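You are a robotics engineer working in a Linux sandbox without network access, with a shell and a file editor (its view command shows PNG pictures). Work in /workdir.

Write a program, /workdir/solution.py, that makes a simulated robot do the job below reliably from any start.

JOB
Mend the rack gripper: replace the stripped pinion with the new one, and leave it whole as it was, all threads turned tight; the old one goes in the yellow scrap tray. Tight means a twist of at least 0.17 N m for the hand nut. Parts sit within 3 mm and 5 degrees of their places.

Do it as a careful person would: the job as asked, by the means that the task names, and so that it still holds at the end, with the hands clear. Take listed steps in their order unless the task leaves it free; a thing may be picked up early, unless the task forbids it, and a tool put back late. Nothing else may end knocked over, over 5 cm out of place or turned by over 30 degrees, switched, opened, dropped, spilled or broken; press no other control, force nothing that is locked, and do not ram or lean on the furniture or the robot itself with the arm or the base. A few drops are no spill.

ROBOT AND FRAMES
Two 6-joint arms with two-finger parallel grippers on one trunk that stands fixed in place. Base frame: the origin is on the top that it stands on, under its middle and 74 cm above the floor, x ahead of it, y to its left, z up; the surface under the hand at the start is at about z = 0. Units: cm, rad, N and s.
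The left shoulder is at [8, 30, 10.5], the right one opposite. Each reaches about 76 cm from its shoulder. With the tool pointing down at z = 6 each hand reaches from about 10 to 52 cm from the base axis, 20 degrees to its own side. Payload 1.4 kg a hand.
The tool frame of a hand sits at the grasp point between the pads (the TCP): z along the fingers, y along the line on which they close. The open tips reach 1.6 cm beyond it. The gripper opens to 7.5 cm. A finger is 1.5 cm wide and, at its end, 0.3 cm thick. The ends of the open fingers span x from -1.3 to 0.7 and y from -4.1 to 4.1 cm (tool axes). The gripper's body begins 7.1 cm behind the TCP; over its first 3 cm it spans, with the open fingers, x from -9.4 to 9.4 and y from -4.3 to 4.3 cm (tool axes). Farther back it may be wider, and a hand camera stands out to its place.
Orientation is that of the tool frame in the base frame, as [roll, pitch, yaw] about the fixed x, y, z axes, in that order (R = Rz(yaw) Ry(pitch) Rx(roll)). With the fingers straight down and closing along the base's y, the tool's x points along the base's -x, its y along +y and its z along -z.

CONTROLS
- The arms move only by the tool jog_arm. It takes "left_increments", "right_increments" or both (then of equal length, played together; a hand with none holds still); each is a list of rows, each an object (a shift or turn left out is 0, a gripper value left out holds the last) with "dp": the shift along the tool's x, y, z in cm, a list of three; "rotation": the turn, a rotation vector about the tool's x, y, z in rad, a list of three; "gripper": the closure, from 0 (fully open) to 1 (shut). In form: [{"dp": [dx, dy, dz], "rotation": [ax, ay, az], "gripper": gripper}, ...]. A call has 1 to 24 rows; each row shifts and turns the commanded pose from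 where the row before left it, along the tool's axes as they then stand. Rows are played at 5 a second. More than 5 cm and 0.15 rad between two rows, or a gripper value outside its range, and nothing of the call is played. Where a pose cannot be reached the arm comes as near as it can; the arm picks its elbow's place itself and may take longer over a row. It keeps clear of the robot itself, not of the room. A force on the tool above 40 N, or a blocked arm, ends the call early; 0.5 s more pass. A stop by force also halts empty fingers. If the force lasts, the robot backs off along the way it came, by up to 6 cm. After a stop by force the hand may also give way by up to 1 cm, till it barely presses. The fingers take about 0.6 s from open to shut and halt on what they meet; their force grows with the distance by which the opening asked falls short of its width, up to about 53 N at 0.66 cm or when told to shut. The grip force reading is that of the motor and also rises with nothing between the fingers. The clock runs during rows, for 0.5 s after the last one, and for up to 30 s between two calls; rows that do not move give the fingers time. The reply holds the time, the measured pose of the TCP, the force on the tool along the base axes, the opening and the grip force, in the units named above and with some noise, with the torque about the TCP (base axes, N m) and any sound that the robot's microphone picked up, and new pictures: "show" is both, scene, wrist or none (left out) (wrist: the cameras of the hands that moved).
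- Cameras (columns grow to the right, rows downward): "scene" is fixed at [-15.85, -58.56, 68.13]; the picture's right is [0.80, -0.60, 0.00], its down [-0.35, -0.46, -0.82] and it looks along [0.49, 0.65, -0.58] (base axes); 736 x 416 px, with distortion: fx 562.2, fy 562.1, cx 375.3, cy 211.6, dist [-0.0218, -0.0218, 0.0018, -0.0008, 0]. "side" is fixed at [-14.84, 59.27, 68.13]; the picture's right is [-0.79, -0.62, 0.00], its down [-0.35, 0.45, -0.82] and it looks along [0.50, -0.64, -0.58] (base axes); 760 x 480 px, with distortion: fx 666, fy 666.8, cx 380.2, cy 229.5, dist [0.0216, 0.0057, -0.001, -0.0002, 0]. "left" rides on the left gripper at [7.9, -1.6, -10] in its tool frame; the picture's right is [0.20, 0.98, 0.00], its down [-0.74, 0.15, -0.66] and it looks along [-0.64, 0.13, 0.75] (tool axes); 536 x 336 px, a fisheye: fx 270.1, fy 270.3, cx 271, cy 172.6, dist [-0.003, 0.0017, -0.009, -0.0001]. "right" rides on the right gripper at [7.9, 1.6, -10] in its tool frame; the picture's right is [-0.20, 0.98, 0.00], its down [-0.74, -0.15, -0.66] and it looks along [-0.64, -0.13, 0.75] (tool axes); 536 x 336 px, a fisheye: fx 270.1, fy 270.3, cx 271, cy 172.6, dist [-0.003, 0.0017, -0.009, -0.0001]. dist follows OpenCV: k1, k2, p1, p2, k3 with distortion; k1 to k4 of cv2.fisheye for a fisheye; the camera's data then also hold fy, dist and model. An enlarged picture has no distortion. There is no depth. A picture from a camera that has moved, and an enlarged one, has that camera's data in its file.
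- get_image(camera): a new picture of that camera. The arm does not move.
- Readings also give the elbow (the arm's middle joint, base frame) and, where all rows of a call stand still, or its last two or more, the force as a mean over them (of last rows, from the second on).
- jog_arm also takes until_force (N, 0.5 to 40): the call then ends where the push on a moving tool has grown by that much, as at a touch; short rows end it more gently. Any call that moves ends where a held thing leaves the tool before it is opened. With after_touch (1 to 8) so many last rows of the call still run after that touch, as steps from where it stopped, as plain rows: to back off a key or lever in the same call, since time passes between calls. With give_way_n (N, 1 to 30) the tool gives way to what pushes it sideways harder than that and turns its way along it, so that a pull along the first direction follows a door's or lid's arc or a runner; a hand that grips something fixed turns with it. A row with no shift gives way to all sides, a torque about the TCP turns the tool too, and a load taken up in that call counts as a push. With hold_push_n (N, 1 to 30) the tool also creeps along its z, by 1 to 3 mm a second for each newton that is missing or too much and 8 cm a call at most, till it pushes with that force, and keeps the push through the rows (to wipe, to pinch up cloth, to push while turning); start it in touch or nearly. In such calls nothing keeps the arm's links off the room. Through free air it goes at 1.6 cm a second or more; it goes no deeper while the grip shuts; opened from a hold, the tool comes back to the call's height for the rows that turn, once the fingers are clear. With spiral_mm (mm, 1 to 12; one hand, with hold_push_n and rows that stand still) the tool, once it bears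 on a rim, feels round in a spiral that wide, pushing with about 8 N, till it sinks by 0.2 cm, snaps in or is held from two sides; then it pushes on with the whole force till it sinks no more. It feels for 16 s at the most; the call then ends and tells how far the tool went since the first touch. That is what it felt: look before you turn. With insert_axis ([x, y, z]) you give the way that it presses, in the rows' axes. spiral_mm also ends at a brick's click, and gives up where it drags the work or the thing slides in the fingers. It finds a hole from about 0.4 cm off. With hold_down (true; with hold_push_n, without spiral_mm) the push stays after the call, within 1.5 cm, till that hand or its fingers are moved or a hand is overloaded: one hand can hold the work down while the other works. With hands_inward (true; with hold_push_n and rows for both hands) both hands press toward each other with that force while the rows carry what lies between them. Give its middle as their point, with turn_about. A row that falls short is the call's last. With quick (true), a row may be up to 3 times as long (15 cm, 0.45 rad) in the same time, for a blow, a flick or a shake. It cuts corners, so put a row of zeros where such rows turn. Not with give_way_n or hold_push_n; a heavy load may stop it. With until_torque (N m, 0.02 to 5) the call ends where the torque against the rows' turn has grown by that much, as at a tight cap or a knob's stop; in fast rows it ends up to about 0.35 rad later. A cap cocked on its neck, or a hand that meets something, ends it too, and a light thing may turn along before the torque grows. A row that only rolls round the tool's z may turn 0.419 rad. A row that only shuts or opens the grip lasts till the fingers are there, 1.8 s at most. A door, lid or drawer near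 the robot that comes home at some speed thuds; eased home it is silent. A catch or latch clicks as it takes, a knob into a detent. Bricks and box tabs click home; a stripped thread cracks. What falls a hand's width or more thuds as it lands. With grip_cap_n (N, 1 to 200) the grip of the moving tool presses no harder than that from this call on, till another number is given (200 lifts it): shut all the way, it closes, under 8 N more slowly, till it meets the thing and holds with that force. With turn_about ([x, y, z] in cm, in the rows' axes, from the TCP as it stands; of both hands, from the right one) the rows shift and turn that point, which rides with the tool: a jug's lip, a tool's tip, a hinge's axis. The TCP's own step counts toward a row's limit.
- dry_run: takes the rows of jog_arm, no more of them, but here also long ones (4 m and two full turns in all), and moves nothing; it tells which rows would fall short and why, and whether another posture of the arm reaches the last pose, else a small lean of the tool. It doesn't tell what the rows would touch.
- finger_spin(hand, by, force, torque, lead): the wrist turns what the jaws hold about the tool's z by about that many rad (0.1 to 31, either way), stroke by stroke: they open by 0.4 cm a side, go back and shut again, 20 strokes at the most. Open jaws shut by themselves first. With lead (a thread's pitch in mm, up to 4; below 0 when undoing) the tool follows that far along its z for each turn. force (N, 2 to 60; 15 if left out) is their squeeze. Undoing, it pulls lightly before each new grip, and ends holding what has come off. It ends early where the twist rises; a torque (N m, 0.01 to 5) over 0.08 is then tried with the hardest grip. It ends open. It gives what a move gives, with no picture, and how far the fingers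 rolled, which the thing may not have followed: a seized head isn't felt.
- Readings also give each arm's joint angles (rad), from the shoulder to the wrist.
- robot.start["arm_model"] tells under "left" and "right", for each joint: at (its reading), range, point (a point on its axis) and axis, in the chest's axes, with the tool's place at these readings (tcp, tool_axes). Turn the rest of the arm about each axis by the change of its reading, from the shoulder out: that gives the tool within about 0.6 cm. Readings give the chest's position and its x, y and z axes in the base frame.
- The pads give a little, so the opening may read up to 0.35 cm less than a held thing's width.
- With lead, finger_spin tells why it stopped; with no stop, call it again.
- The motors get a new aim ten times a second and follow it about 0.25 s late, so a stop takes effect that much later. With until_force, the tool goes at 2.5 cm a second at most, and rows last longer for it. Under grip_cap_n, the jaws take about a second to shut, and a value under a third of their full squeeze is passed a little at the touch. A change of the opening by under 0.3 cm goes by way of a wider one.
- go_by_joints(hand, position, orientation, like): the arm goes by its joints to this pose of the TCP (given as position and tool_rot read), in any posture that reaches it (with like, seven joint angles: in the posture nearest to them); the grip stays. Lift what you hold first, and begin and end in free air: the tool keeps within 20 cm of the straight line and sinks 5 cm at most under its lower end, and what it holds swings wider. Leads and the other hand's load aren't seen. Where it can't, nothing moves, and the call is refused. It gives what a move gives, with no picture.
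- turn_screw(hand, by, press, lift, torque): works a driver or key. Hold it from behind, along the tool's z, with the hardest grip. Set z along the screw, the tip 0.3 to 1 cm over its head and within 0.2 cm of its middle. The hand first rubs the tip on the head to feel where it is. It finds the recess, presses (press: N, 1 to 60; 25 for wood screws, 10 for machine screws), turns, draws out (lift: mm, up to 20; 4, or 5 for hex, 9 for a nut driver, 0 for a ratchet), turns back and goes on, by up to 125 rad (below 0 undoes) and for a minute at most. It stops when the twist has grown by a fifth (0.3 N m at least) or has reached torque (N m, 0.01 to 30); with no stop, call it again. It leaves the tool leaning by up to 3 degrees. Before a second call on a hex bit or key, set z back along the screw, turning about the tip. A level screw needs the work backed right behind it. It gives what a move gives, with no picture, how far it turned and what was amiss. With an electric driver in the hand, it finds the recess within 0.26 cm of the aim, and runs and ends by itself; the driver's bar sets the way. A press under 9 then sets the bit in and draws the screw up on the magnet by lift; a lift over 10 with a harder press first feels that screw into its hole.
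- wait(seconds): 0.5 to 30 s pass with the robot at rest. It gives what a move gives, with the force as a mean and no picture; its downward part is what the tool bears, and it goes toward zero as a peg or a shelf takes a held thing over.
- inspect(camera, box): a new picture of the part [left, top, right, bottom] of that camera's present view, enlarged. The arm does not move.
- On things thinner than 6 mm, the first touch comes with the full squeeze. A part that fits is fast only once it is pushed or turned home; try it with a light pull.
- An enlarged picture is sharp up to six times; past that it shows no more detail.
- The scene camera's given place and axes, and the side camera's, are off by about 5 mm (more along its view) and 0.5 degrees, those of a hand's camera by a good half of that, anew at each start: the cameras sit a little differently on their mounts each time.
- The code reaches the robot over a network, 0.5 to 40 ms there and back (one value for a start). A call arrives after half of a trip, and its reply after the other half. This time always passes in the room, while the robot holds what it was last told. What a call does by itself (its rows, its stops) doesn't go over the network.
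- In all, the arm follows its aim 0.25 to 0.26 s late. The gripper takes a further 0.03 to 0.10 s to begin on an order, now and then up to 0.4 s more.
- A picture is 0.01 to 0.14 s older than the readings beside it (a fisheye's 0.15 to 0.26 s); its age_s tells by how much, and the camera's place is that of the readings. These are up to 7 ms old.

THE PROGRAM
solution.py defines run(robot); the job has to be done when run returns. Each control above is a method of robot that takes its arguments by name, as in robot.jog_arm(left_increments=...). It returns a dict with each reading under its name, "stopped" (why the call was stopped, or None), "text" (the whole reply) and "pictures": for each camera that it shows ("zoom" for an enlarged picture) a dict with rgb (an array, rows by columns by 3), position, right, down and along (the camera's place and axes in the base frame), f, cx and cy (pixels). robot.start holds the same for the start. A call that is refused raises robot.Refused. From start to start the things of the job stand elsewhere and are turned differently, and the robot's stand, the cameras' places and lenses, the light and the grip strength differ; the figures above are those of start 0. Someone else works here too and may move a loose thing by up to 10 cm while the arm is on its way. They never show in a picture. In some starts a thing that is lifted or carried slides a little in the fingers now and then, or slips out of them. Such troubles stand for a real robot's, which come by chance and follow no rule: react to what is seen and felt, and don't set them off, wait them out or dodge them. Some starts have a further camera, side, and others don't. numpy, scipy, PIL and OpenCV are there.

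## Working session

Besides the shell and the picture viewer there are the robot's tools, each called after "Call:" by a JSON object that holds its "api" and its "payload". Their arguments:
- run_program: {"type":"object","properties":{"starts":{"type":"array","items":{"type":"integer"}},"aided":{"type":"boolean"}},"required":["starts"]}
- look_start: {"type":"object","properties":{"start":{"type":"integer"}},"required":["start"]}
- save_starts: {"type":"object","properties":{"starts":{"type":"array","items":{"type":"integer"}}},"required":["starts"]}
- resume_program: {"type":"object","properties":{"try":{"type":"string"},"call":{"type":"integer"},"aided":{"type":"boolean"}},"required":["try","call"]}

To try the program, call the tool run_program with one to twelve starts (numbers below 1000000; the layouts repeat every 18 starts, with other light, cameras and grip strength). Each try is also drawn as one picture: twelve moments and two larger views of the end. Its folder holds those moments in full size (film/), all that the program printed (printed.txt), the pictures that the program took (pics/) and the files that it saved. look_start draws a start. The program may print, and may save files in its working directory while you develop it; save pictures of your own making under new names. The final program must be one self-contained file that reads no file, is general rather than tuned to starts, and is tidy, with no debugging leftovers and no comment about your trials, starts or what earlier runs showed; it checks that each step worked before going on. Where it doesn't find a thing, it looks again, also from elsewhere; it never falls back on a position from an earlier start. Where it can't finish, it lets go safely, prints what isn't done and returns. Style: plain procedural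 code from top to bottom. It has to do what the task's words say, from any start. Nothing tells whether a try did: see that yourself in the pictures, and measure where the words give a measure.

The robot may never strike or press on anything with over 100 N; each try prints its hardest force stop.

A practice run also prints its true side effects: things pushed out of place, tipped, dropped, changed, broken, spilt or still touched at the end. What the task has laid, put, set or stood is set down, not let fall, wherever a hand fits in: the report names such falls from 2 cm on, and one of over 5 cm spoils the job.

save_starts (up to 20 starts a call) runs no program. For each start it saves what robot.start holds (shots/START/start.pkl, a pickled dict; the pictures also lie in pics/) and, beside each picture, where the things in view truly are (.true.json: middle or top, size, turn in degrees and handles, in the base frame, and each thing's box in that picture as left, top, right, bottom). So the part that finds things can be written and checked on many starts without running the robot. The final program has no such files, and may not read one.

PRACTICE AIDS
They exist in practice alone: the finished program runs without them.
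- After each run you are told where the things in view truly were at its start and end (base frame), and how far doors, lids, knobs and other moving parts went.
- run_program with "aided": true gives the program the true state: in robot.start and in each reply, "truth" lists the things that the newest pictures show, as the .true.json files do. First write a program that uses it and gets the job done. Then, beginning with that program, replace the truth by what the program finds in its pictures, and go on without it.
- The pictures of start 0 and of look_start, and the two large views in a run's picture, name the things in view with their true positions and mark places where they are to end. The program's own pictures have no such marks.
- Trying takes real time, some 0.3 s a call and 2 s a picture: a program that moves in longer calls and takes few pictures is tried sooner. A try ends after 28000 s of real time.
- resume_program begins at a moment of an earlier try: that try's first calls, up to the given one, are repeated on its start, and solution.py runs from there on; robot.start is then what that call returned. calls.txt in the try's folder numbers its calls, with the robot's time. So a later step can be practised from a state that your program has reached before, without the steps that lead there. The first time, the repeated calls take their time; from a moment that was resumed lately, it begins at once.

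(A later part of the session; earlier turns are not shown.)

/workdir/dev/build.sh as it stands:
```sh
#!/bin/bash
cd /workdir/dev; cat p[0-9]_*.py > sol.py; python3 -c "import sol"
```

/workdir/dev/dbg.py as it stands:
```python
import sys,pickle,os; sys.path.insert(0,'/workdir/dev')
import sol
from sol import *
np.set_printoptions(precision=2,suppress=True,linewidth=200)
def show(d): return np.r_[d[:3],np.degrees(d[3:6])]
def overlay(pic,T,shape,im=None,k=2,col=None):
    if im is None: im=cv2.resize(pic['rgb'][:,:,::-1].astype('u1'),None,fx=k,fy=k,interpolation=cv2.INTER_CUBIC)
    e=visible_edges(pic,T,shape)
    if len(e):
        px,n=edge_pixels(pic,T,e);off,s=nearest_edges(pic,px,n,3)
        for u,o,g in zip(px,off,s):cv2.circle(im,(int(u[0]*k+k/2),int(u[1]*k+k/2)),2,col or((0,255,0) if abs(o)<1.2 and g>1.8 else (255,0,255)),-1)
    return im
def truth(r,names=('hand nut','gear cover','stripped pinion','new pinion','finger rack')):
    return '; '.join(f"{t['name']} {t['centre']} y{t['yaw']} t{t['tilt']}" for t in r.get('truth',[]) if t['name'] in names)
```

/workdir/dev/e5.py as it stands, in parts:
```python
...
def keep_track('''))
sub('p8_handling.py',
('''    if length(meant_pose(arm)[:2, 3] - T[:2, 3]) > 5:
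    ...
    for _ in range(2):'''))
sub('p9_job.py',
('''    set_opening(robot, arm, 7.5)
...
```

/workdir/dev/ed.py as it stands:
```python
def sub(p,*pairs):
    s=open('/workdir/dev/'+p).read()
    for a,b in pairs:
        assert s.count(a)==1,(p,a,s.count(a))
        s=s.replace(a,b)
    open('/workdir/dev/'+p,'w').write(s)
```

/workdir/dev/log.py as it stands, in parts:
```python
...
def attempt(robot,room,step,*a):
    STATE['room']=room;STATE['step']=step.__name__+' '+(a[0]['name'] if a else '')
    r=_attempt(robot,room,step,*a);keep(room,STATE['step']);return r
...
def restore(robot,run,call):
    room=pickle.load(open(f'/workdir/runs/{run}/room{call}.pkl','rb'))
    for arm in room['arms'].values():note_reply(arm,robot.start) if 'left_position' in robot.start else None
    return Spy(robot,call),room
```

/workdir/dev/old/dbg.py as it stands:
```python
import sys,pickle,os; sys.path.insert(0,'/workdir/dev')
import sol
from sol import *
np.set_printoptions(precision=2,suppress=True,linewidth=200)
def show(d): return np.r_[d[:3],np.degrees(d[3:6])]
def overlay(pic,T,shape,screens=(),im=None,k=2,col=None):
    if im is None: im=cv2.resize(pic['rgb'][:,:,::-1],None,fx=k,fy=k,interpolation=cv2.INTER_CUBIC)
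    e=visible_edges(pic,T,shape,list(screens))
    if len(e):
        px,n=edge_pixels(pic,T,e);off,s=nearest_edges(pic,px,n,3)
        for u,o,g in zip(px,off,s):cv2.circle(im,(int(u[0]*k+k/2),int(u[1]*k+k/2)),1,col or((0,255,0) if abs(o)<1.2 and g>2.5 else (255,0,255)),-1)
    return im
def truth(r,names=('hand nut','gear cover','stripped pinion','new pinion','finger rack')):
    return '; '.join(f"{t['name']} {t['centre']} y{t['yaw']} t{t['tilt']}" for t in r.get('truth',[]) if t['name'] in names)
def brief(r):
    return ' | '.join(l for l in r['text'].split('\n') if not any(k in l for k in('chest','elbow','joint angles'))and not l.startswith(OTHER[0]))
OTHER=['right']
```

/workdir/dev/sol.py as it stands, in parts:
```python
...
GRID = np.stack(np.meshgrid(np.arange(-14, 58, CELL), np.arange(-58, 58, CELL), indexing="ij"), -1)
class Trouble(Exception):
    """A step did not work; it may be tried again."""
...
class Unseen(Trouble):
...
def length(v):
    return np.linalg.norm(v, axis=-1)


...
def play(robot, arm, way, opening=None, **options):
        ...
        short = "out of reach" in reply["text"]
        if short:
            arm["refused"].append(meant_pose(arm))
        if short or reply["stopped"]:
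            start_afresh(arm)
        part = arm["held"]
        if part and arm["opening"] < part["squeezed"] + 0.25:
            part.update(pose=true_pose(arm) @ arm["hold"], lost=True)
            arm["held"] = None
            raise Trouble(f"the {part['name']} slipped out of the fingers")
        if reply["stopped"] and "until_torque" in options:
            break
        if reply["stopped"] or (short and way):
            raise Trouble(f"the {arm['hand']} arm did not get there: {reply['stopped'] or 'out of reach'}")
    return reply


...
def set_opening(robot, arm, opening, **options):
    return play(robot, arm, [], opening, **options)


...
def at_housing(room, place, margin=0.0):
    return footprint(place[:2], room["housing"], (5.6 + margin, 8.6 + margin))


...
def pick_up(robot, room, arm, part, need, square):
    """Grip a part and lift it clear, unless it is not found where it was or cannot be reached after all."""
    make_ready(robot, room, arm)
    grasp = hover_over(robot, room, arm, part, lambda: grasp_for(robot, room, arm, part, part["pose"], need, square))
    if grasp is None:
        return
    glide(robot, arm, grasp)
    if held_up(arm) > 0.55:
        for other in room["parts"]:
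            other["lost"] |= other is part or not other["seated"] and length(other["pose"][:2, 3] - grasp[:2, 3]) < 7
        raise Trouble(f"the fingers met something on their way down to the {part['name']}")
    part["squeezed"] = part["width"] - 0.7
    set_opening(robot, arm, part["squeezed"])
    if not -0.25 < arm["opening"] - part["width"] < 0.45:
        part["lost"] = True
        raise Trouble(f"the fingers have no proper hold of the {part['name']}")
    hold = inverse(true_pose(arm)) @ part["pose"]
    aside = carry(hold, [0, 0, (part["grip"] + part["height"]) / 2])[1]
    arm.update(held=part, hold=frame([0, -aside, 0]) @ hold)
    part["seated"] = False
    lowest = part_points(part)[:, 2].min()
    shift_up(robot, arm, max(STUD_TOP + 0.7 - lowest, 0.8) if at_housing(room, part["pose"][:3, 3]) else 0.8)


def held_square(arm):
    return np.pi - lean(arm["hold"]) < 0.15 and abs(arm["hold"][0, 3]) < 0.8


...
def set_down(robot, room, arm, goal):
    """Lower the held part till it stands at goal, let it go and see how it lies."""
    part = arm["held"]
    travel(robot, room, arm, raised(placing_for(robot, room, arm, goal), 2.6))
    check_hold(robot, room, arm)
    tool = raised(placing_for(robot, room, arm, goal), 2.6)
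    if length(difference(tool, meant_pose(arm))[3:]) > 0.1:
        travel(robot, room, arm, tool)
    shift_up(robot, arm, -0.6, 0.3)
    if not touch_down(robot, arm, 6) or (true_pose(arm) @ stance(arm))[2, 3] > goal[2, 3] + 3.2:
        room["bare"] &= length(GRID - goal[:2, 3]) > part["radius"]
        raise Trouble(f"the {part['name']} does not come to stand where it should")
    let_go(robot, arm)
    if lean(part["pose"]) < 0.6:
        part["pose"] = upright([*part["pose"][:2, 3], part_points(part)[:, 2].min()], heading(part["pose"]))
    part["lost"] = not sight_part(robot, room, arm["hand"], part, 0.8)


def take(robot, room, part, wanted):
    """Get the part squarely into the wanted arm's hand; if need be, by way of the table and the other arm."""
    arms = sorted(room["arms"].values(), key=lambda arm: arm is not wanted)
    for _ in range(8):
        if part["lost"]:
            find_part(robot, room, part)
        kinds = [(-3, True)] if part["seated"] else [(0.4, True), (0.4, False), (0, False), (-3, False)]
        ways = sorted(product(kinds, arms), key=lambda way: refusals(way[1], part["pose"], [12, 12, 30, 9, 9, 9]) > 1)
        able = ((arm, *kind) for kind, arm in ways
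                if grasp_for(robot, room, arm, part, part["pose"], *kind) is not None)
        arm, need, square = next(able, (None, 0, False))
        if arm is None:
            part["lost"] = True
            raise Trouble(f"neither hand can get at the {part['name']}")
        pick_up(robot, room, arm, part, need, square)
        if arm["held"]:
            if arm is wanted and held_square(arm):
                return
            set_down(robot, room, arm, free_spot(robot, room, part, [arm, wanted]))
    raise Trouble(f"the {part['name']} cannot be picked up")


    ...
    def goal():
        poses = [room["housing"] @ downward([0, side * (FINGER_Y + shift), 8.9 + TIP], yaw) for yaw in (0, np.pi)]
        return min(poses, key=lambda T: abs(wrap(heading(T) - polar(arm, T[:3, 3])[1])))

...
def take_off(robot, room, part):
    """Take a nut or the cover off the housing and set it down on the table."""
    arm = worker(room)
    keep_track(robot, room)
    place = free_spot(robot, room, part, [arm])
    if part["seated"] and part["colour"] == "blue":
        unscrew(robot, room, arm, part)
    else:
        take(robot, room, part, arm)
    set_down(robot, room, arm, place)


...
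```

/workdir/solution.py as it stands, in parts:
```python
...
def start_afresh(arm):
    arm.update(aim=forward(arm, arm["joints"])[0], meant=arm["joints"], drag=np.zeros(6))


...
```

```bash
cd /workdir; cat dev/p7_finding.py; awk '$1>=123 && $1<=186' runs/041_start0/log.txt | grep "sight\|hold\|noted\|!!!\|stroke\|press" | sed 's/| cover.*//' | cut -c1-200 | head -40
```

```text
# ---------------------------------------------------------------- finding things

def fixed_pictures(robot, room):
    return [(camera, view(robot, room, camera)) for camera in room["cameras"] if camera not in room["arms"]]


def pictures_from_everywhere(robot, room, near):
    """Yields cameras, their pictures and, for a hand's, the place that it looks at: ever more places around near."""
    for x, y, swerve in ((0, 0, 0), (0, 0, 0.4), (0, 13, 0), (0, -13, 0), (-13, 0, 0), (8, 0, 0),
                         (0, 30, 0), (0, -30, 0), (-18, 20, 0), (-18, -20, 0), (0, 0, -0.4)):
        if not swerve:
            yield from ((camera, picture, None) for camera, picture in fixed_pictures(robot, room))
        place = np.array([near[0] + x, near[1] + y, 0])
        arm = min(room["arms"].values(), key=lambda arm: polar(arm, place)[0] - 8 * arm["calibrated"])
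        make_ready(robot, room, arm)
        try:
            go_to_look(robot, room, arm, place, swerve)
        except NoWay:
            continue
        if arm["held"] is None:
            open_clear(robot, room, arm, 7.5)
        yield arm["hand"], view(robot, room, arm["hand"]), place


def find_housing(robot, room):
    before = room["housing"]
    for camera, picture, _ in pictures_from_everywhere(robot, room, before[:2, 3]):
        for score, pose in spot(picture, "red")[:2]:
            if score > 0.1:
                note_housing(room, upright(pose[:3, 3], heading(before) + wrap(heading(pose) - heading(before), np.pi)))
                _, T, quality = fit_housing(robot, room, camera, 2)
                if quality > 0.4:
                    room["housing lost"] = False
                    middle = at_height(picture["pose"][:3, 3], carry(T, [0, 0, DECK]), DECK)
                    return note_housing(room, upright(middle, heading(T)))
                note_housing(room, before)
    raise Unseen("the gripper is nowhere to be seen")


def find_tray(robot, room):
    for _, picture, _ in pictures_from_everywhere(robot, room, room["housing"][:2, 3]):
        radius, pose = spot_tray(picture)
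        if radius > 3.2:
            room["tray"] = pose
            return
    raise Unseen("the yellow tray is nowhere to be seen")


def recognise(robot, room, camera, picture, part):
    """Try the places in this picture where the part may stand alone; notes it if one of them bears a closer look."""
    for score, pose in spot(picture, part["colour"]):
        trial = dict(part, pose=pose)
        if score > 0.25 and sight_part(robot, room, camera, trial, 1.2):
            lowest = part_points(trial)[:, 2].min()
            if lean(trial["pose"]) < 0.25 and abs(lowest) < 3.5:
                return note_pose(room, part, raised(trial["pose"], -lowest))
    return False


def find_part(robot, room, part):
    for camera, picture, place in pictures_from_everywhere(robot, room, part["pose"][:2, 3]):
        if recognise(robot, room, camera, picture, part):
            return
        if place is None:
            continue
        if at_housing(room, place, 3):
            take_bearings(robot, room, room["arms"][camera], 1.5)
            trial = dict(part, pose=room["housing"] @ part["place"])
            if sight_part(robot, room, camera, trial, 1) and note_pose(room, part, trial["pose"]):
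                return
        heights, eye = ground(room), picture["pose"][:3, 3]
        for score, pose in spot(picture, part["colour"], place):
            likely = score > 0.2 and heights[tuple(cell_index(pose[:3, 3]))] < RACK_TOP + 0.1
            if likely and search_for(robot, room, camera, part, eye, raised(pose, 1)[:3, 3]):
                return
    raise Unseen(f"the {part['name']} is nowhere to be seen")


def lies_in_tray(robot, room, arm, part):
    """Tells whether the hand's camera sees the tray's yellow all around the part."""
    picture, ring = view(robot, room, arm["hand"]), np.abs(length(GRID - part["pose"][:2, 3]) - 2.5) < 0.5
    return plan_view(picture, "yellow", 1)[ring].mean() > 2 * plan_view(picture, "table", 1)[ring].mean() + 0.15


def keep_track(robot, room):
    """Note it if someone has moved the tray or the new pinion."""
    for camera, picture in fixed_pictures(robot, room):
        radius, pose = spot_tray(picture)
        if radius > 4.2 and length(pose[:2, 3] - room["tray"][:2, 3]) > 3:
            room["tray"] = pose
        for part in room["parts"]:
            if part["colour"] == "white" and not part["seated"]:
                score, pose = spot(picture, "white")[0]
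                if score > 0.75 and length(pose[:2, 3] - part["pose"][:2, 3]) > 3:
                    recognise(robot, room, camera, picture, part)


def make_ready(robot, room, arm):
    for other in room["arms"].values():
        if not other["mounted"]:
            calibrate_camera(robot, room, other)
        elif other is not arm:
            withdraw(robot, room, other)
    if not arm["calibrated"] and not room["housing lost"]:
        calibrate_arm(robot, room, arm, not any(other["calibrated"] for other in room["arms"].values()))


123   226 !!!!! the near nut slipped out of the fingers | nuts [22.0, -4.4, 0.7] y28 t180; [32.3, 5.0, 6.6] y-90 t0 
128   228   sight side near nut True q0.56 c1.00 [22.66 -4.59 -0.87] y-0.0 t0.0 true [22.0, -4.4, 0.7] y28 t180; [32.3, 5.0, 6.6] y-90 t0
131   235   sight left near nut True q0.72 c1.00 [21.51 -4.54 -0.26] y-0.0 t0.0 true [22.0, -4.4, 0.7] y28 t180; [32.3, 5.0, 6.6] y-90 t0
133   240   sight left near nut True q0.81 c1.00 [21.5  -4.53 -0.24] y-0.0 t0.0 true [22.0, -4.4, 0.7] y28 t180; [32.3, 5.0, 6.6] y-90 t0
141   252   hold True q0.72 [-0.04  0.02 -0.04 -0.17 -0.24 -0.  ] [25.48  5.08  7.66] y0.6 t0.8 true [25.7, 5.2, 8.7] y29 t179; [32.3, 5.0, 6.6] y-90 t0
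144   255   hold True q0.67 [-0.    0.    0.    0.01  0.05  0.  ] [25.49  4.79  7.66] y0.3 t0.2 true [25.7, 4.9, 8.7] y29 t180; [32.3, 5.0, 6.6] y-90 t0
147   258   hold True q0.65 [ 0.   -0.   -0.   -0.08  0.03 -0.  ] [25.53  4.98  7.67] y0.7 t0.1 true [25.7, 5.0, 8.7] y29 t180; [32.3, 5.0, 6.6] y-90 t0
150   260   hold True q0.67 [-0.  0.  0. -0.  0. -0.] [25.38  4.84  7.66] y0.3 t0.2 true [25.6, 4.9, 8.7] y29 t180; [32.3, 5.0, 6.6] y-90 t0
153   263   hold True q0.72 [-0.   -0.    0.    0.07  0.01  0.  ] [25.52  4.88  7.79] y0.6 t0.1 true [25.7, 4.9, 8.8] y29 t180; [32.3, 5.0, 6.6] y-90 t0
155   267   press_home True [31.1, 22.9, 1.2] y-179 t0; [29.0, 5.0, 5.3] y-90 t0 [29.0, 5.0, 5.6] y-90 t0 [29.7, 6.8, 7.0] y-90 t0; [28.3, 3.2, 7.0] y90 t0
159   270     noted True [25.48  4.92  5.58] y0.6 t0.4 off place [ 0.    0.02 -0.37]
159   270   sight left near nut True q0.71 c1.00 [25.48  4.9   5.95] y0.6 t0.0 true [25.7, 5.0, 6.6] y29 t180; [32.3, 5.0, 6.6] y-90 t0
168   288     stroke err [ 0.04  0.19 -0.07  0.13 -0.44  0.01] F[1.1, -0.2, -0.4] Mz0.0 o3.52 g0.1 [25.7, 5.0, 6.6] y29 t180; [32.3, 5.0, 6.6] y-90 t0
169   291     stroke err [-0.05 -0.11 -0.   -0.02  0.18 -0.04] F[0.4, -0.9, 0.9] Mz0.0 o2.22 g52.4 [25.8, 5.0, 6.9] y-94 t179; [32.3, 5.0, 6.6] y-90 t0
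170   296     stroke err [0.14 0.13 0.01 0.23 0.09 0.12] F[-0.1, -0.1, 0.7] Mz0.04 o3.52 g0.0 [25.7, 4.9, 6.6] y-93 t180; [32.3, 5.0, 6.6] y-90 t0
171   299     stroke err [-0.11 -0.14  0.03 -0.18  0.25 -0.04] F[1.2, -1.8, 1.0] Mz-0.01 o2.35 g44.3 [25.7, 5.0, 6.9] y145 t179; [32.3, 5.0, 6.6] y-90 t0
172   304     stroke err [ 0.05  0.05  0.1   0.08 -0.04 -0.16] F[-0.2, 0.1, 1.0] Mz-0.02 o3.55 g0.1 [25.7, 5.0, 6.6] y145 t180; [32.3, 5.0, 6.6] y-90 t0
173   307     stroke err [-0.07 -0.09 -0.02  0.04  0.03 -0.09] F[1.5, -1.6, 0.0] Mz-0.03 o2.37 g43.1 [25.7, 5.0, 6.8] y24 t179; [32.3, 5.0, 6.6] y-90 t0
174   311     stroke err [ 0.01  0.09 -0.01 -0.05 -0.06  0.12] F[0.6, 0.4, -0.2] Mz0.02 o3.57 g0.0 [25.7, 5.0, 6.6] y24 t180; [32.3, 5.0, 6.6] y-90 t0
175   315     stroke err [-0.04 -0.03 -0.03  0.11  0.18 -0.09] F[1.4, -1.6, 1.2] Mz-0.03 o2.22 g51.9 [25.7, 5.0, 6.8] y-95 t179; [32.3, 5.0, 6.6] y-90 t0
176   319     stroke err [-0.02 -0.1  -0.02 -0.2  -0.2  -0.05] F[-1.3, 0.6, 0.7] Mz-0.01 o3.61 g0.1 [25.7, 5.0, 6.6] y-95 t180; [32.3, 5.0, 6.6] y-90 t0
177   323     stroke err [-0.05  0.01  0.01  0.07  0.39 -0.04] F[1.9, -1.6, 0.6] Mz-0.02 o2.29 g52.8 [25.7, 5.0, 6.9] y139 t179; [32.3, 5.0, 6.6] y-90 t0
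178   327     stroke err [ 0.15 -0.06  0.08  0.02 -0.05 -0.05] F[0.0, -1.1, 0.7] Mz0.02 o3.58 g0.0 [25.7, 5.0, 6.6] y139 t180; [32.3, 5.0, 6.6] y-90 t0
179   331     stroke err [-0.12 -0.12  0.2  -0.54  0.15  0.08] F[2.2, -2.5, -0.1] Mz-0.02 o2.37 g52.9 [25.7, 5.0, 7.0] y15 t179; [32.3, 5.0, 6.6] y-90 t0
180   335     stroke err [-0.07 -0.    0.15  0.16  0.2   0.01] F[0.0, -0.3, 1.4] Mz0.0 o3.57 g0.0 [25.7, 5.0, 6.6] y16 t180; [32.3, 5.0, 6.6] y-90 t0
181   339     stroke err [-0.01  0.11 -0.06  0.09  0.13 -0.09] F[1.7, -1.2, 1.7] Mz-0.03 o2.26 g52.1 [25.7, 5.0, 6.6] y-88 t178; [32.3, 5.0, 6.6] y-90 t0
182   343     stroke err [-0.    0.06 -0.01  0.06  0.07 -0.05] F[0.7, -1.3, 0.3] Mz0.0 o3.57 g0.1 [25.7, 5.0, 6.6] y-88 t180; [32.3, 5.0, 6.6] y-90 t0
183   347     stroke err [-0.   -0.02  0.06  0.09  0.57  0.08] F[1.1, -1.7, 0.4] Mz0.0 o2.37 g42.7 [25.7, 5.0, 6.9] y150 t178; [32.3, 5.0, 6.6] y-90 t0
184   351     stroke err [ 0.01  0.14  0.25 -0.    0.06  0.01] F[-0.5, 0.0, 0.2] Mz-0.01 o3.57 g0.0 [25.7, 5.0, 6.6] y151 t180; [32.3, 5.0, 6.6] y-90 t0
185   355     stroke err [ 0.05 -0.06  0.04 -0.12 -0.04 -0.04] F[0.8, -0.3, 1.7] Mz-0.01 o1.57 g0.1 [25.7, 4.9, 6.6] y-138 t180; [32.3, 5.0, 6.6] y-90 t0
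185   355 !!!!! the fingers have no proper hold of the near nut | nuts [25.7, 4.9, 6.6] y-138 t180; [32.3, 5.0, 6.6] y-90 t0 
```

```bash
cd /workdir/dev; python - <<'E'
from ed import sub
sub('p8_handling.py',
('''    """Lower the held part till it stands at goal, let it go and see how it lies."""
    part = arm["held"]
''','''    """Lower the held part till it stands at goal, let it go and see how it lies; the place is then used up."""
    part = arm["held"]
    room["bare"] &= length(GRID - goal[:2, 3]) > part["radius"]
'''),
('''        room["bare"] &= length(GRID - goal[:2, 3]) > part["radius"]
        raise Trouble(f"the {part['name']} does not come to stand''','''        raise Trouble(f"the {part['name']} does not come to stand'''),
('''    if not -0.25 < arm["opening"] - part["width"] < 0.45:
''','''    if not -0.25 < arm["opening"] - part["width"] < (0.45 if square or at_housing(room, grasp[:3, 3]) else 1.2):
'''),
('''    arm["held"] = None
    set_opening(robot, arm, part["gape"])
''','''    arm["held"] = None
    set_opening(robot, arm, max(part["gape"], arm["opening"] + 0.6))
'''),
('''def take(robot, room, part, wanted):
    """Get the part squarely into the wanted arm's hand; if need be, by way of the table and the other arm."""
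''','''def take(robot, room, part, wanted, anyhow=False):
    """Get the part into the wanted arm's hand, squarely or anyhow; if need be, by way of the table or the other arm."""
'''),
('''            if arm is wanted and held_square(arm):
''','''            if arm is wanted and (anyhow or held_square(arm)):
'''))
sub('p9_job.py',('''            return
    take(robot, room, part, arm)
    for least''','''            return
    take(robot, room, part, arm, anyhow=True)
    for least'''))
E
cd ..; bash dev/build.sh; awk 'length>120' dev/sol.py; cat dev/p5_ways.py; ls runs/041_start7/room27*.pkl runs/041_start13/room59*.pkl runs/041_start17/room33*.pkl
```

```text
# ---------------------------------------------------------------- ways through the room

def part_points(part):
    return carry(part["pose"], part["outline"])


def at_housing(room, place, margin=0.0):
    return footprint(place[:2], room["housing"], (5.6 + margin, 8.6 + margin))


def cell_index(points):
    return np.clip(np.round((points[..., :2] - GRID[0, 0]) / CELL).astype(int), 0, np.array(GRID.shape[:2]) - 1)


def ground(room, without=()):
    """How high things stand over each cell.

    Where no bare table was seen, a slope is taken to rise from the edge. A large patch of that kind ahead of the robot
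    is taken for a steep board that faces it.
    """
    H, known = room["housing"], room["bare"].copy()
    heights = np.zeros(known.shape, np.float32)
    blocks = [((0, 0), (5.6, 8.6), 0.8), ((0, 0), (4.5, 7.7), DECK)]
    for side, shift in zip((1, -1), room["racks"]):
        blocks += [((side * STUD_X, 0), (0.4, 0.4), STUD_TOP), ((0, side * (FINGER_Y + shift)), (0.9, 0.75), RACK_TOP)]
    for middle, half, top in blocks:
        heights = np.maximum(heights, top * footprint(GRID, H @ frame([*middle, 0]), half))
    posts = [((0, 0), 5.3, 4.6), ((0, 0), 4.6, 6.5), ((0, 0), 3.8, 13)] + [((x, 0), 2.2, 40) for x in range(-13, 0, 2)]
    posts += [(arm["pivots"][0, :2], 5, 40) for arm in room["arms"].values()]
    for middle, radius, top in posts:
        heights = np.maximum(heights, top * (length(GRID - middle) < radius))
    if room["tray"] is not None:
        away = length(GRID - room["tray"][:2, 3])
        heights = np.maximum(heights, np.where(away < 3.8, 0.4, 3.0) * (away < 8))
    for part in room["parts"]:
        if not part["lost"] and all(arm["held"] is not part for arm in room["arms"].values()):
            points = part_points(part)
            under = np.zeros(known.shape, np.uint8)
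            cv2.fillConvexPoly(under, cv2.convexHull(cell_index(points)[:, ::-1].astype(np.int32)), 1)
            known |= widened(under, 1.2) > 0
            if all(part is not other for other in without):
                heights = np.maximum(heights, points[:, 2].max() * under)
    known |= widened(heights, 1.2) > 0
    inward = CELL * (cv2.distanceTransform((~known).astype(np.uint8), cv2.DIST_L2, 3) - 1)
    large = (widened(inward, 6) > 4) & ~known & (GRID[..., 0] > H[0, 3])
    board = np.minimum(2 * CELL * np.cumsum(large, 0), 27) * large
    return np.max([heights, 1.4 * inward, board], 0).astype(np.float32)


def over_bases(room, heights):
    """The heights with the room that the arms' foot plates need; a part may lie right beside one."""
    plates = sum(footprint(GRID, frame(arm["pivots"][0]), (3.7, 10.1)) for arm in room["arms"].values())
    return np.maximum(heights, np.float32(6.5) * (plates > 0))


def widened(heights, margin):
    size = 2 * round(margin / CELL) + 1
    return cv2.dilate(heights, cv2.getStructuringElement(cv2.MORPH_ELLIPSE, (size, size)))


def depth_into(heights, T, points):
    """How far a pose has to rise for the points, given in its axes, to lie above the heights, or each of several."""
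    points = carry(T, points)
    return (heights[(..., *cell_index(points).T)] - np.maximum(points[:, 2], 0)).max(-1)


def refusals(arm, T, tolerance):
    return sum(length(difference(T, pose) / tolerance) < 1 for pose in arm["refused"])


def best_pose(robot, room, arm, choices, part, need):
    """Of these pairs of a cost and a tool pose, the pose within reach that leaves the hand most room and a clear view.

    The room has to be at least need; below 0 it tells how deep the hand may seem to reach into other things.
    """
    heights = ground(room, [part])
    wider = {margin: widened(over_bases(room, heights), margin) for margin in (0.4, 0.8, 1.6, 2.4)}
    points = np.r_[hand_points(part["gape"]), np.linspace([2.5, 0, -1.5], arm["mount"][:3, 3], 8)]
    rated, yaw = [], heading(meant_pose(arm))
    for cost, T in choices:
        kept = [margin for margin in wider if depth_into(wider[margin], T, points) < 0.02]
        margin = max(kept, default=min(-depth_into(heights, T, points), 0))
        radius, bearing = polar(arm, T[:3, 3])
        cost += (0.35 + 0.8 * max(16.5 - radius, 0)) * abs(wrap(heading(T) - bearing))
        cost += 3 * refusals(arm, T, [4, 4, 12, 0.25, 0.25, 0.25]) + 0.5 * abs(wrap(heading(T) - yaw))
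        beyond_trunk = T[0, 3] < 10 and T[1, 3] * arm["pivots"][0, 1] < 0
        if margin >= need and not beyond_trunk:
            rated.append((cost - max(margin, 0) - 4 * min(margin, 0), T))
    reachable = (T for _, T in sorted(rated, key=lambda pair: pair[0])
                 if joints_for(arm, T) is not None and joints_for(arm, raised(T, 3.2), 0.02) is not None)
    possible = (T for T in islice(reachable, 10) if has_way(room, arm, raised(T, 2)))
    best = next(possible, None)
    if best is None or polar(arm, best[:3, 3])[0] > 19:
        return best
    return next((T for T in chain([best], possible) if clear_of_body(robot, room, arm, T)), best)


def swing(arm, T, timing, bulge):
    """Poses from the present one to T that swing round the arm's base, by up to bulge farther out halfway.

    The hand turns in the first half of the way at timing 0, in the second at 1, and else all along.
    """
    ends = []
    for pose in (meant_pose(arm), T):
        radius, bearing = polar(arm, pose[:3, 3])
        tilt = turn_vector(inverse(downward([0, 0, 0], heading(pose)))[:3, :3] @ pose[:3, :3])
        ends.append(np.array([radius, bearing, wrap(heading(pose) - bearing), pose[2, 3], *tilt]))
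    change = np.abs(ends[1] - ends[0])
    span = np.hypot(change[0] + 2 * abs(bulge), change[1] * max(ends[0][0], ends[1][0]))
    count = int(max(span, (15 if timing in (0, 1) else 10) * length(change[[2, 4, 5]]))) + 2
    poses = []
    for share in np.linspace(0, 1, count):
        radius, bearing, _, height, *tilt = ends[0] + share * (ends[1] - ends[0])
        radius = np.clip(radius + bulge * np.sin(np.pi * share), min(radius, 19), max(radius, 40))
        roll = ends[0][2] + np.clip(2 * share - timing if timing in (0, 1) else share, 0, 1) * (ends[1][2] - ends[0][2])
        place = arm["pivots"][0, :2] + radius * np.array([np.cos(bearing), np.sin(bearing)])
        poses.append(downward([*place, height], bearing + roll) @ frame(rotation=turn(tilt)))
    return poses


def way_to(room, arm, T):
    """Joint angles that take the hand up, over or around whatever stands in its way, and down to T.

    At each point it keeps the widest margin that does not force it very high. It may start too near to a post.
    """
    here = meant_pose(arm)
    change = difference(T, here)
    if length(change[:2]) < 1.5 and length(change[3:]) < 0.3:
        stages = [here, raised(T, -change[2]), T] if change[2] < -2 else [here, T]
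        return [joints for before, after in zip(stages, stages[1:]) for joints in straight(arm, before, after, 1.5)]
    heights = np.maximum(over_bases(room, ground(room)) + 1.5, 5)
    heights = np.array([widened(heights, margin) for margin in (4, 2.8, 1.6, 0.8)])
    points = hand_points(arm["opening"])
    if arm["held"]:
        points = np.r_[points, carry(arm["hold"], arm["held"]["outline"])]
    routes = []
    for timing, bulge in product((0.5, 0, 1), (0, -8, 8)):
        poses = swing(arm, T, timing, bulge)
        levels = np.array([pose[2, 3] + depth_into(heights, pose, points) for pose in poses])
        tight = (levels[:, :-1] > 16).sum(1)
        levels = levels[np.arange(len(poses)), tight]
        if levels[0] > 24:
            levels[:3] = np.minimum(levels[:3], here[2, 3])
        cost = levels.max() + 2 * tight.max() + 0.4 * tight.sum() + (timing != 0.5) + 3 * (bulge != 0)
        routes.append((cost + 1000 * (levels.max() > 24), poses, maximum_filter1d(levels, 7)))
    _, poses, levels = min(routes, key=lambda route: route[0])
    if levels.max() > 24:
        raise NoWay(f"the {arm['hand']} hand has no clear way to {np.round(T[:3, 3], 1)}")
    levels = np.maximum(levels, np.minimum(here[2, 3], T[2, 3]))
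    levels = np.minimum(np.maximum.accumulate(np.maximum(levels, here[2, 3] - np.arange(len(levels)))),
                        np.maximum.accumulate(np.maximum(levels[::-1], T[2, 3] - np.arange(len(levels))))[::-1])
    poses = [raised(pose, level - pose[2, 3]) for pose, level in zip(poses, levels)]
    way = straight(arm, here, poses[0], 2)
    way.append(way[-1])
    for before, after in zip(poses[::2], poses[2::2] + poses[-1:]):
        way += straight(arm, before, after, 3.5, 0.3)
    return way + way[-1:] + straight(arm, poses[-1], T, 2)


def has_way(room, arm, T):
    """Tells whether the hand can get to T, and rise from there."""
    with suppress(NoWay):
        return bool(way_to(room, arm, T) and straight(arm, T, raised(T, 13 - T[2, 3]), 2))
    return False


def clear_of_body(robot, room, arm, T):
    """Ask whether the robot's own body lets the hand get to T, a little nearer to the arm's base, and up again."""
    bearing = polar(arm, T[:3, 3])[1]
    nearer = frame([-0.6 * np.cos(bearing), -0.6 * np.sin(bearing), 0]) @ T
    with suppress(NoWay, robot.Refused):
        there, back = way_to(room, arm, raised(T, 2)), straight(arm, T, raised(T, 13 - T[2, 3]), 3)
        way = there[::len(there) // 16 + 1] + [there[-1], leaning_joints(arm, nearer)] + back
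        poses = [arm["aim"]] + [forward(arm, joints)[0] for joints in way]
        reply = robot.dry_run(**{arm["hand"] + "_increments": list(map(row, poses, poses[1:]))})
        return "fall short" not in reply["text"]
    return False


def travel(robot, room, arm, T):
    way = way_to(room, arm, T)
    play(robot, arm, way + way[-1:])
    correct_aim(arm, 0.7)


def arrive(robot, room, arm, T):
    """Go to the true pose T and come down onto it with every joint from the same side each time."""
    joints = leaning_joints(arm, T)
    fall = np.linalg.solve(forward(arm, joints)[1], [0, 0, 1, 0, 0, 0])
    sway = np.array([0.012, 0, 0, 0, -0.022, 0.022])
    landing = [joints + height * fall + share * sway
               for height, share in ((0.7, 1), (0.7, 1), (0.55, 0.6), (0.35, 0.25), (0.15, 0), (0, 0), (0, 0), (0, 0))]
    play(robot, arm, way_to(room, arm, raised(T, 0.7))[:-1] + landing)
    correct_aim(arm, 0.8)


def open_clear(robot, room, arm, opening):
    """Set the empty fingers; among the housing's parts they are lifted before they spread."""
    place = meant_pose(arm)[:3, 3]
    if opening > arm["opening"] + 0.3 and at_housing(room, place) and place[2] < 12:
        shift_up(robot, arm, 12.2 - place[2], 1.5)
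    if abs(opening - arm["opening"]) > 0.1:
        set_opening(robot, arm, opening)


def rest_pose(arm):
    return downward(arm["pivots"][0] * [1, 1.05, 0] + [19, 0, 15], 0)


def over_housing(room, arm, roll=0.0):
    place = room["housing"][:3, 3] + [0, 0, 13]
    return downward(place, polar(arm, place)[1] + roll)


def withdraw(robot, room, arm):
    if length(meant_pose(arm)[:3, 3] - rest_pose(arm)[:3, 3]) > 3:
        travel(robot, room, arm, rest_pose(arm))


def go_to_look(robot, room, arm, place, swerve=0.0):
    """Hold the hand high, so that its camera sees the place beyond the fingertips."""
    radius, bearing = polar(arm, place)
    stand = np.clip(radius - 4, 20, 32)
    bearing = np.clip(bearing + swerve, -1.3, 1.3)
    position = np.array([*(arm["pivots"][0, :2] + stand * np.array([np.cos(bearing), np.sin(bearing)])), 15.5])
    back = position + [-8 * np.cos(bearing), -8 * np.sin(bearing), 10]
    yaw = bearing + np.clip(wrap(np.arctan2(*(place[:2] - back[:2])[::-1]) - bearing), -1.8, 1.8)
    tilt = np.clip(np.arctan2(length(place[:2] - back[:2]), 25) - 0.45, 0, 0.5)
    travel(robot, room, arm, downward(position, yaw) @ frame(rotation=turn([0, -tilt, 0])))


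runs/041_start13/room591.pkl
runs/041_start17/room330.pkl
runs/041_start7/room270.pkl
runs/041_start7/room279.pkl
```

```bash
cd /workdir; cat > dev/drive_any.py <<'E'
import sys; sys.path.insert(0,'/workdir/dev')
from log import *
STATE.update(longest=600)
CASES={172:('041_start5',91,'off',0),290:('041_start17',176,'off',1),497:('041_start7',279,'scrap',3)}
def run(robot):
    t=robot.start['clock'];run_,call,what,k=CASES[min(CASES,key=lambda c:abs(c-t))]
    try:
        robot,room=restore(robot,run_,call);STATE['room']=room
        for arm in room['arms'].values():start_afresh(arm)
        part=room['parts'][k]
        if part['lost']:sol.attempt(robot,room,sol.free_hands)
        print(what,sol.attempt(robot,room,{'off':sol.take_off,'scrap':sol.scrap}[what],part),STATE['calls'])
    except Exception:traceback.print_exc(file=sys.stdout)
E
cp dev/drive_any.py solution.py; grep -h "^330 " runs/041_start17/log.txt | cut -c1-100; grep -h "^591 " runs/041_start13/log.txt | cut -c1-300
```

```text
330   572 INJECTED drop of near nut at 0.3 [20.43, 8.53, 11.81]
330   572 !!!!! the near nut slipped out of the fingers | nuts [22.0, 10.7, 7.1] y-14 t90; [27.5, 10
330   572 ===== trouble real 998
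591   908 INJECTED drop of new pinion at 3.9 [25.93, 3.22, 14.4]
591   908 !!!!! the new pinion slipped out of the fingers | nuts [19.1, 4.0, 0.7] y66 t0; [13.0, 1.6, 0.7] y-59 t0 | cover [10.0, 11.0, 0.4] y-90 t0 | old [19.8, -17.3, 1.6] y-90 t0 | new [14.8, -5.6, 1.2] y122 t123
591   908 ===== trouble real 1606
```

Call:
{"api": "resume_program", "payload": {"try": "041_start5", "call": 91, "aided": true}}

```text
start 5: the program ran to its end; ended at 204 s after 24 calls; force stops 0; side effects: none; picture: runs/043_start5/film.png
truly, at the start (base frame, cm): finger rack middle [24.7, -3.2, 7.0], turned -90.0 degrees; finger rack middle [23.3, -6.8, 7.0], turned 90.0 degrees; new pinion middle [14.3, 14.0, 1.2], turned 67.0 degrees; gear cover middle [24.0, -5.0, 5.6], turned -90.0 degrees; hand nut middle [20.7, -5.0, 6.6], turned -90.0 degrees; hand nut middle [27.3, -5.0, 6.6], turned -90.0 degrees; stripped pinion middle [24.0, -5.0, 5.3], turned -90.0 degrees; yellow scrap tray top [23.6, -35.0, 0.4], turned -120.0 degrees; scrap tray middle [23.6, -35.0, 1.5], turned -120.0 degrees; steel parts dish middle [58.0, 45.0, 2.1], turned -90.0 degrees; leaflet middle [57.2, -5.3, 13.3], turned -92.0 degrees; gripper housing middle [24.0, -5.0, 3.6], turned -90.0 degrees; parts bin middle [57.0, -57.0, 6.3], turned -94.0 degrees
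truly, at the end (base frame, cm): finger rack middle [24.7, -3.2, 7.0], turned -90.0 degrees; finger rack middle [23.3, -6.8, 7.0], turned 90.0 degrees; new pinion middle [14.3, 14.0, 1.2], turned 67.0 degrees; gear cover middle [24.0, -5.0, 5.6], turned -90.0 degrees; hand nut middle [14.8, -2.1, 0.7], turned 155.0 degrees; hand nut middle [27.3, -5.0, 6.6], turned -90.0 degrees; stripped pinion middle [24.0, -5.0, 5.3], turned -90.0 degrees; yellow scrap tray top [23.6, -35.0, 0.4], turned -120.0 degrees; gripper housing middle [24.0, -5.0, 3.6], turned -90.0 degrees; scrap tray middle [23.6, -35.0, 1.5], turned -120.0 degrees; steel parts dish middle [58.0, 45.0, 2.1], turned -90.0 degrees; leaflet middle [57.2, -5.3, 13.3], turned -92.0 degrees
off True 115
```

Call:
{"api": "resume_program", "payload": {"try": "041_start7", "call": 279, "aided": true}}

```text
start 7: the program ran to its end; ended at 497 s after 0 calls; force stops 0; side effects: grp worn was dropped, not set down; picture: runs/044_start7/film.png
truly, at the start (base frame, cm): finger rack middle [29.7, 6.8, 7.0], turned -90.0 degrees; finger rack middle [28.3, 3.2, 7.0], turned 90.0 degrees; new pinion middle [29.7, 20.4, 1.2], turned -108.0 degrees; gear cover middle [29.0, 5.0, 5.6], turned -90.0 degrees; hand nut middle [25.7, 5.0, 6.6], turned -90.0 degrees; hand nut middle [32.3, 5.0, 6.6], turned -90.0 degrees; stripped pinion middle [29.0, 5.0, 5.3], turned -90.0 degrees; yellow scrap tray top [31.3, -25.7, 0.4], turned -109.0 degrees; leaflet middle [48.1, 12.3, 13.3], turned -90.0 degrees; scrap tray middle [31.3, -25.7, 1.5], turned -109.0 degrees; gripper housing middle [29.0, 5.0, 3.6], turned -90.0 degrees; parts bin middle [62.0, -47.0, 6.3], turned -94.0 degrees;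 steel parts dish middle [63.0, 55.0, 2.1], turned -90.0 degrees
truly, at the end (base frame, cm): finger rack middle [29.7, 6.9, 7.0], turned -90.0 degrees; finger rack middle [28.3, 3.2, 7.0], turned 90.0 degrees; new pinion middle [29.7, 20.4, 1.2], turned -108.0 degrees; gear cover middle [10.7, 9.3, 0.4], turned -90.0 degrees; hand nut middle [19.5, 5.0, 0.7], turned -73.0 degrees; hand nut middle [19.5, 10.1, 0.7], turned -125.0 degrees; stripped pinion middle [13.0, 3.6, 1.2], turned 80.0 degrees; yellow scrap tray top [31.3, -25.7, 0.4], turned -109.0 degrees; gripper housing middle [29.0, 5.0, 3.6], turned -90.0 degrees; scrap tray middle [31.3, -25.7, 1.5], turned -109.0 degrees; leaflet middle [48.1, 12.3, 13.3], turned -90.0 degrees; parts bin middle [62.0, -47.0, 6.3], turned -94.0 degrees
Traceback (most recent call last):
  File "solution.py", line 11, in run
    if part['lost']:sol.attempt(robot,room,sol.free_hands)
                    ~~~~~~~~~~~^^^^^^^^^^^^^^^^^^^^^^^^^^^
  File "/workdir/dev/log.py", line 72, in attempt
    r=_attempt(robot,room,step,*a);keep(room,STATE['step']);return r
  File "/workdir/dev/sol.py", line 1839, in attempt
    step(robot, room, *arguments)
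    ~~~~^^^^^^^^^^^^^^^^^^^^^^^^^
  File "/workdir/dev/sol.py", line 1803, in free_hands
    set_opening(robot, arm, min(arm["opening"] + 0.8, 6.25))
    ~~~~~~~~~~~^^^^^^^^^^^^^^^^^^^^^^^^^^^^^^^^^^^^^^^^^^^^^
  File "/workdir/dev/sol.py", line 664, in set_opening
    return play(robot, arm, [], opening, **options)
  File "/workdir/dev/sol.py", line 619, in play
    reply = robot.jog_arm(**{arm["hand"] + "_increments": rows[first:first + 24]}, quick=True, **options)
  File "/workdir/dev/log.py", line 11, in f
    assert STATE['calls']<STATE.get('most',850) and time.time()-T0<STATE.get('longest',4500),'capped'
           ^^^^^^^^^^^^^^^^^^^^^^^^^^^^^^^^^^^^^^^^^^^^^^^^^^^^^^^^^^^^^^^^^^^^^^^^^^^^^^^^^
AssertionError: capped
```

```bash
cd /workdir; sed -i 's/^STATE.update(longest=600)/STATE.update(longest=1500)/' dev/drive_any.py; cp dev/drive_any.py solution.py
```

```text
(no output)
```

Call:
{"api": "resume_program", "payload": {"try": "041_start7", "call": 279, "aided": true}}

```text
start 7: the program ran to its end; ended at 686 s after 96 calls; force stops 0; side effects: none; picture: runs/045_start7/film.png
truly, at the start (base frame, cm): finger rack middle [29.7, 6.8, 7.0], turned -90.0 degrees; finger rack middle [28.3, 3.2, 7.0], turned 90.0 degrees; new pinion middle [29.7, 20.4, 1.2], turned -108.0 degrees; gear cover middle [29.0, 5.0, 5.6], turned -90.0 degrees; hand nut middle [25.7, 5.0, 6.6], turned -90.0 degrees; hand nut middle [32.3, 5.0, 6.6], turned -90.0 degrees; stripped pinion middle [29.0, 5.0, 5.3], turned -90.0 degrees; yellow scrap tray top [31.3, -25.7, 0.4], turned -109.0 degrees; leaflet middle [48.1, 12.3, 13.3], turned -90.0 degrees; scrap tray middle [31.3, -25.7, 1.5], turned -109.0 degrees; gripper housing middle [29.0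, 5.0, 3.6], turned -90.0 degrees; parts bin middle [62.0, -47.0, 6.3], turned -94.0 degrees; steel parts dish middle [63.0, 55.0, 2.1], turned -90.0 degrees
truly, at the end (base frame, cm): finger rack middle [29.7, 6.9, 7.0], turned -90.0 degrees; finger rack middle [28.3, 3.2, 7.0], turned 90.0 degrees; new pinion middle [29.7, 20.4, 1.2], turned -108.0 degrees; gear cover middle [6.0, 12.2, 0.4], turned -89.0 degrees; hand nut middle [19.7, 5.2, 0.7], turned -72.0 degrees; hand nut middle [19.5, 10.1, 0.7], turned -125.0 degrees; stripped pinion middle [31.9, -30.4, 1.6], turned 148.0 degrees; yellow scrap tray top [31.3, -25.7, 0.4], turned -109.0 degrees; scrap tray middle [31.3, -25.7, 1.5], turned -109.0 degrees; gripper housing middle [29.0, 5.0, 3.6], turned -90.0 degrees; leaflet middle [48.1, 12.3, 13.3], turned -90.0 degrees; parts bin middle [62.0, -47.0, 6.3], turned -94.0 degrees
Trouble: the right hand cannot bring the stripped pinion to its place
Trouble: the stripped pinion is not seen in the tray
scrap True 375
```

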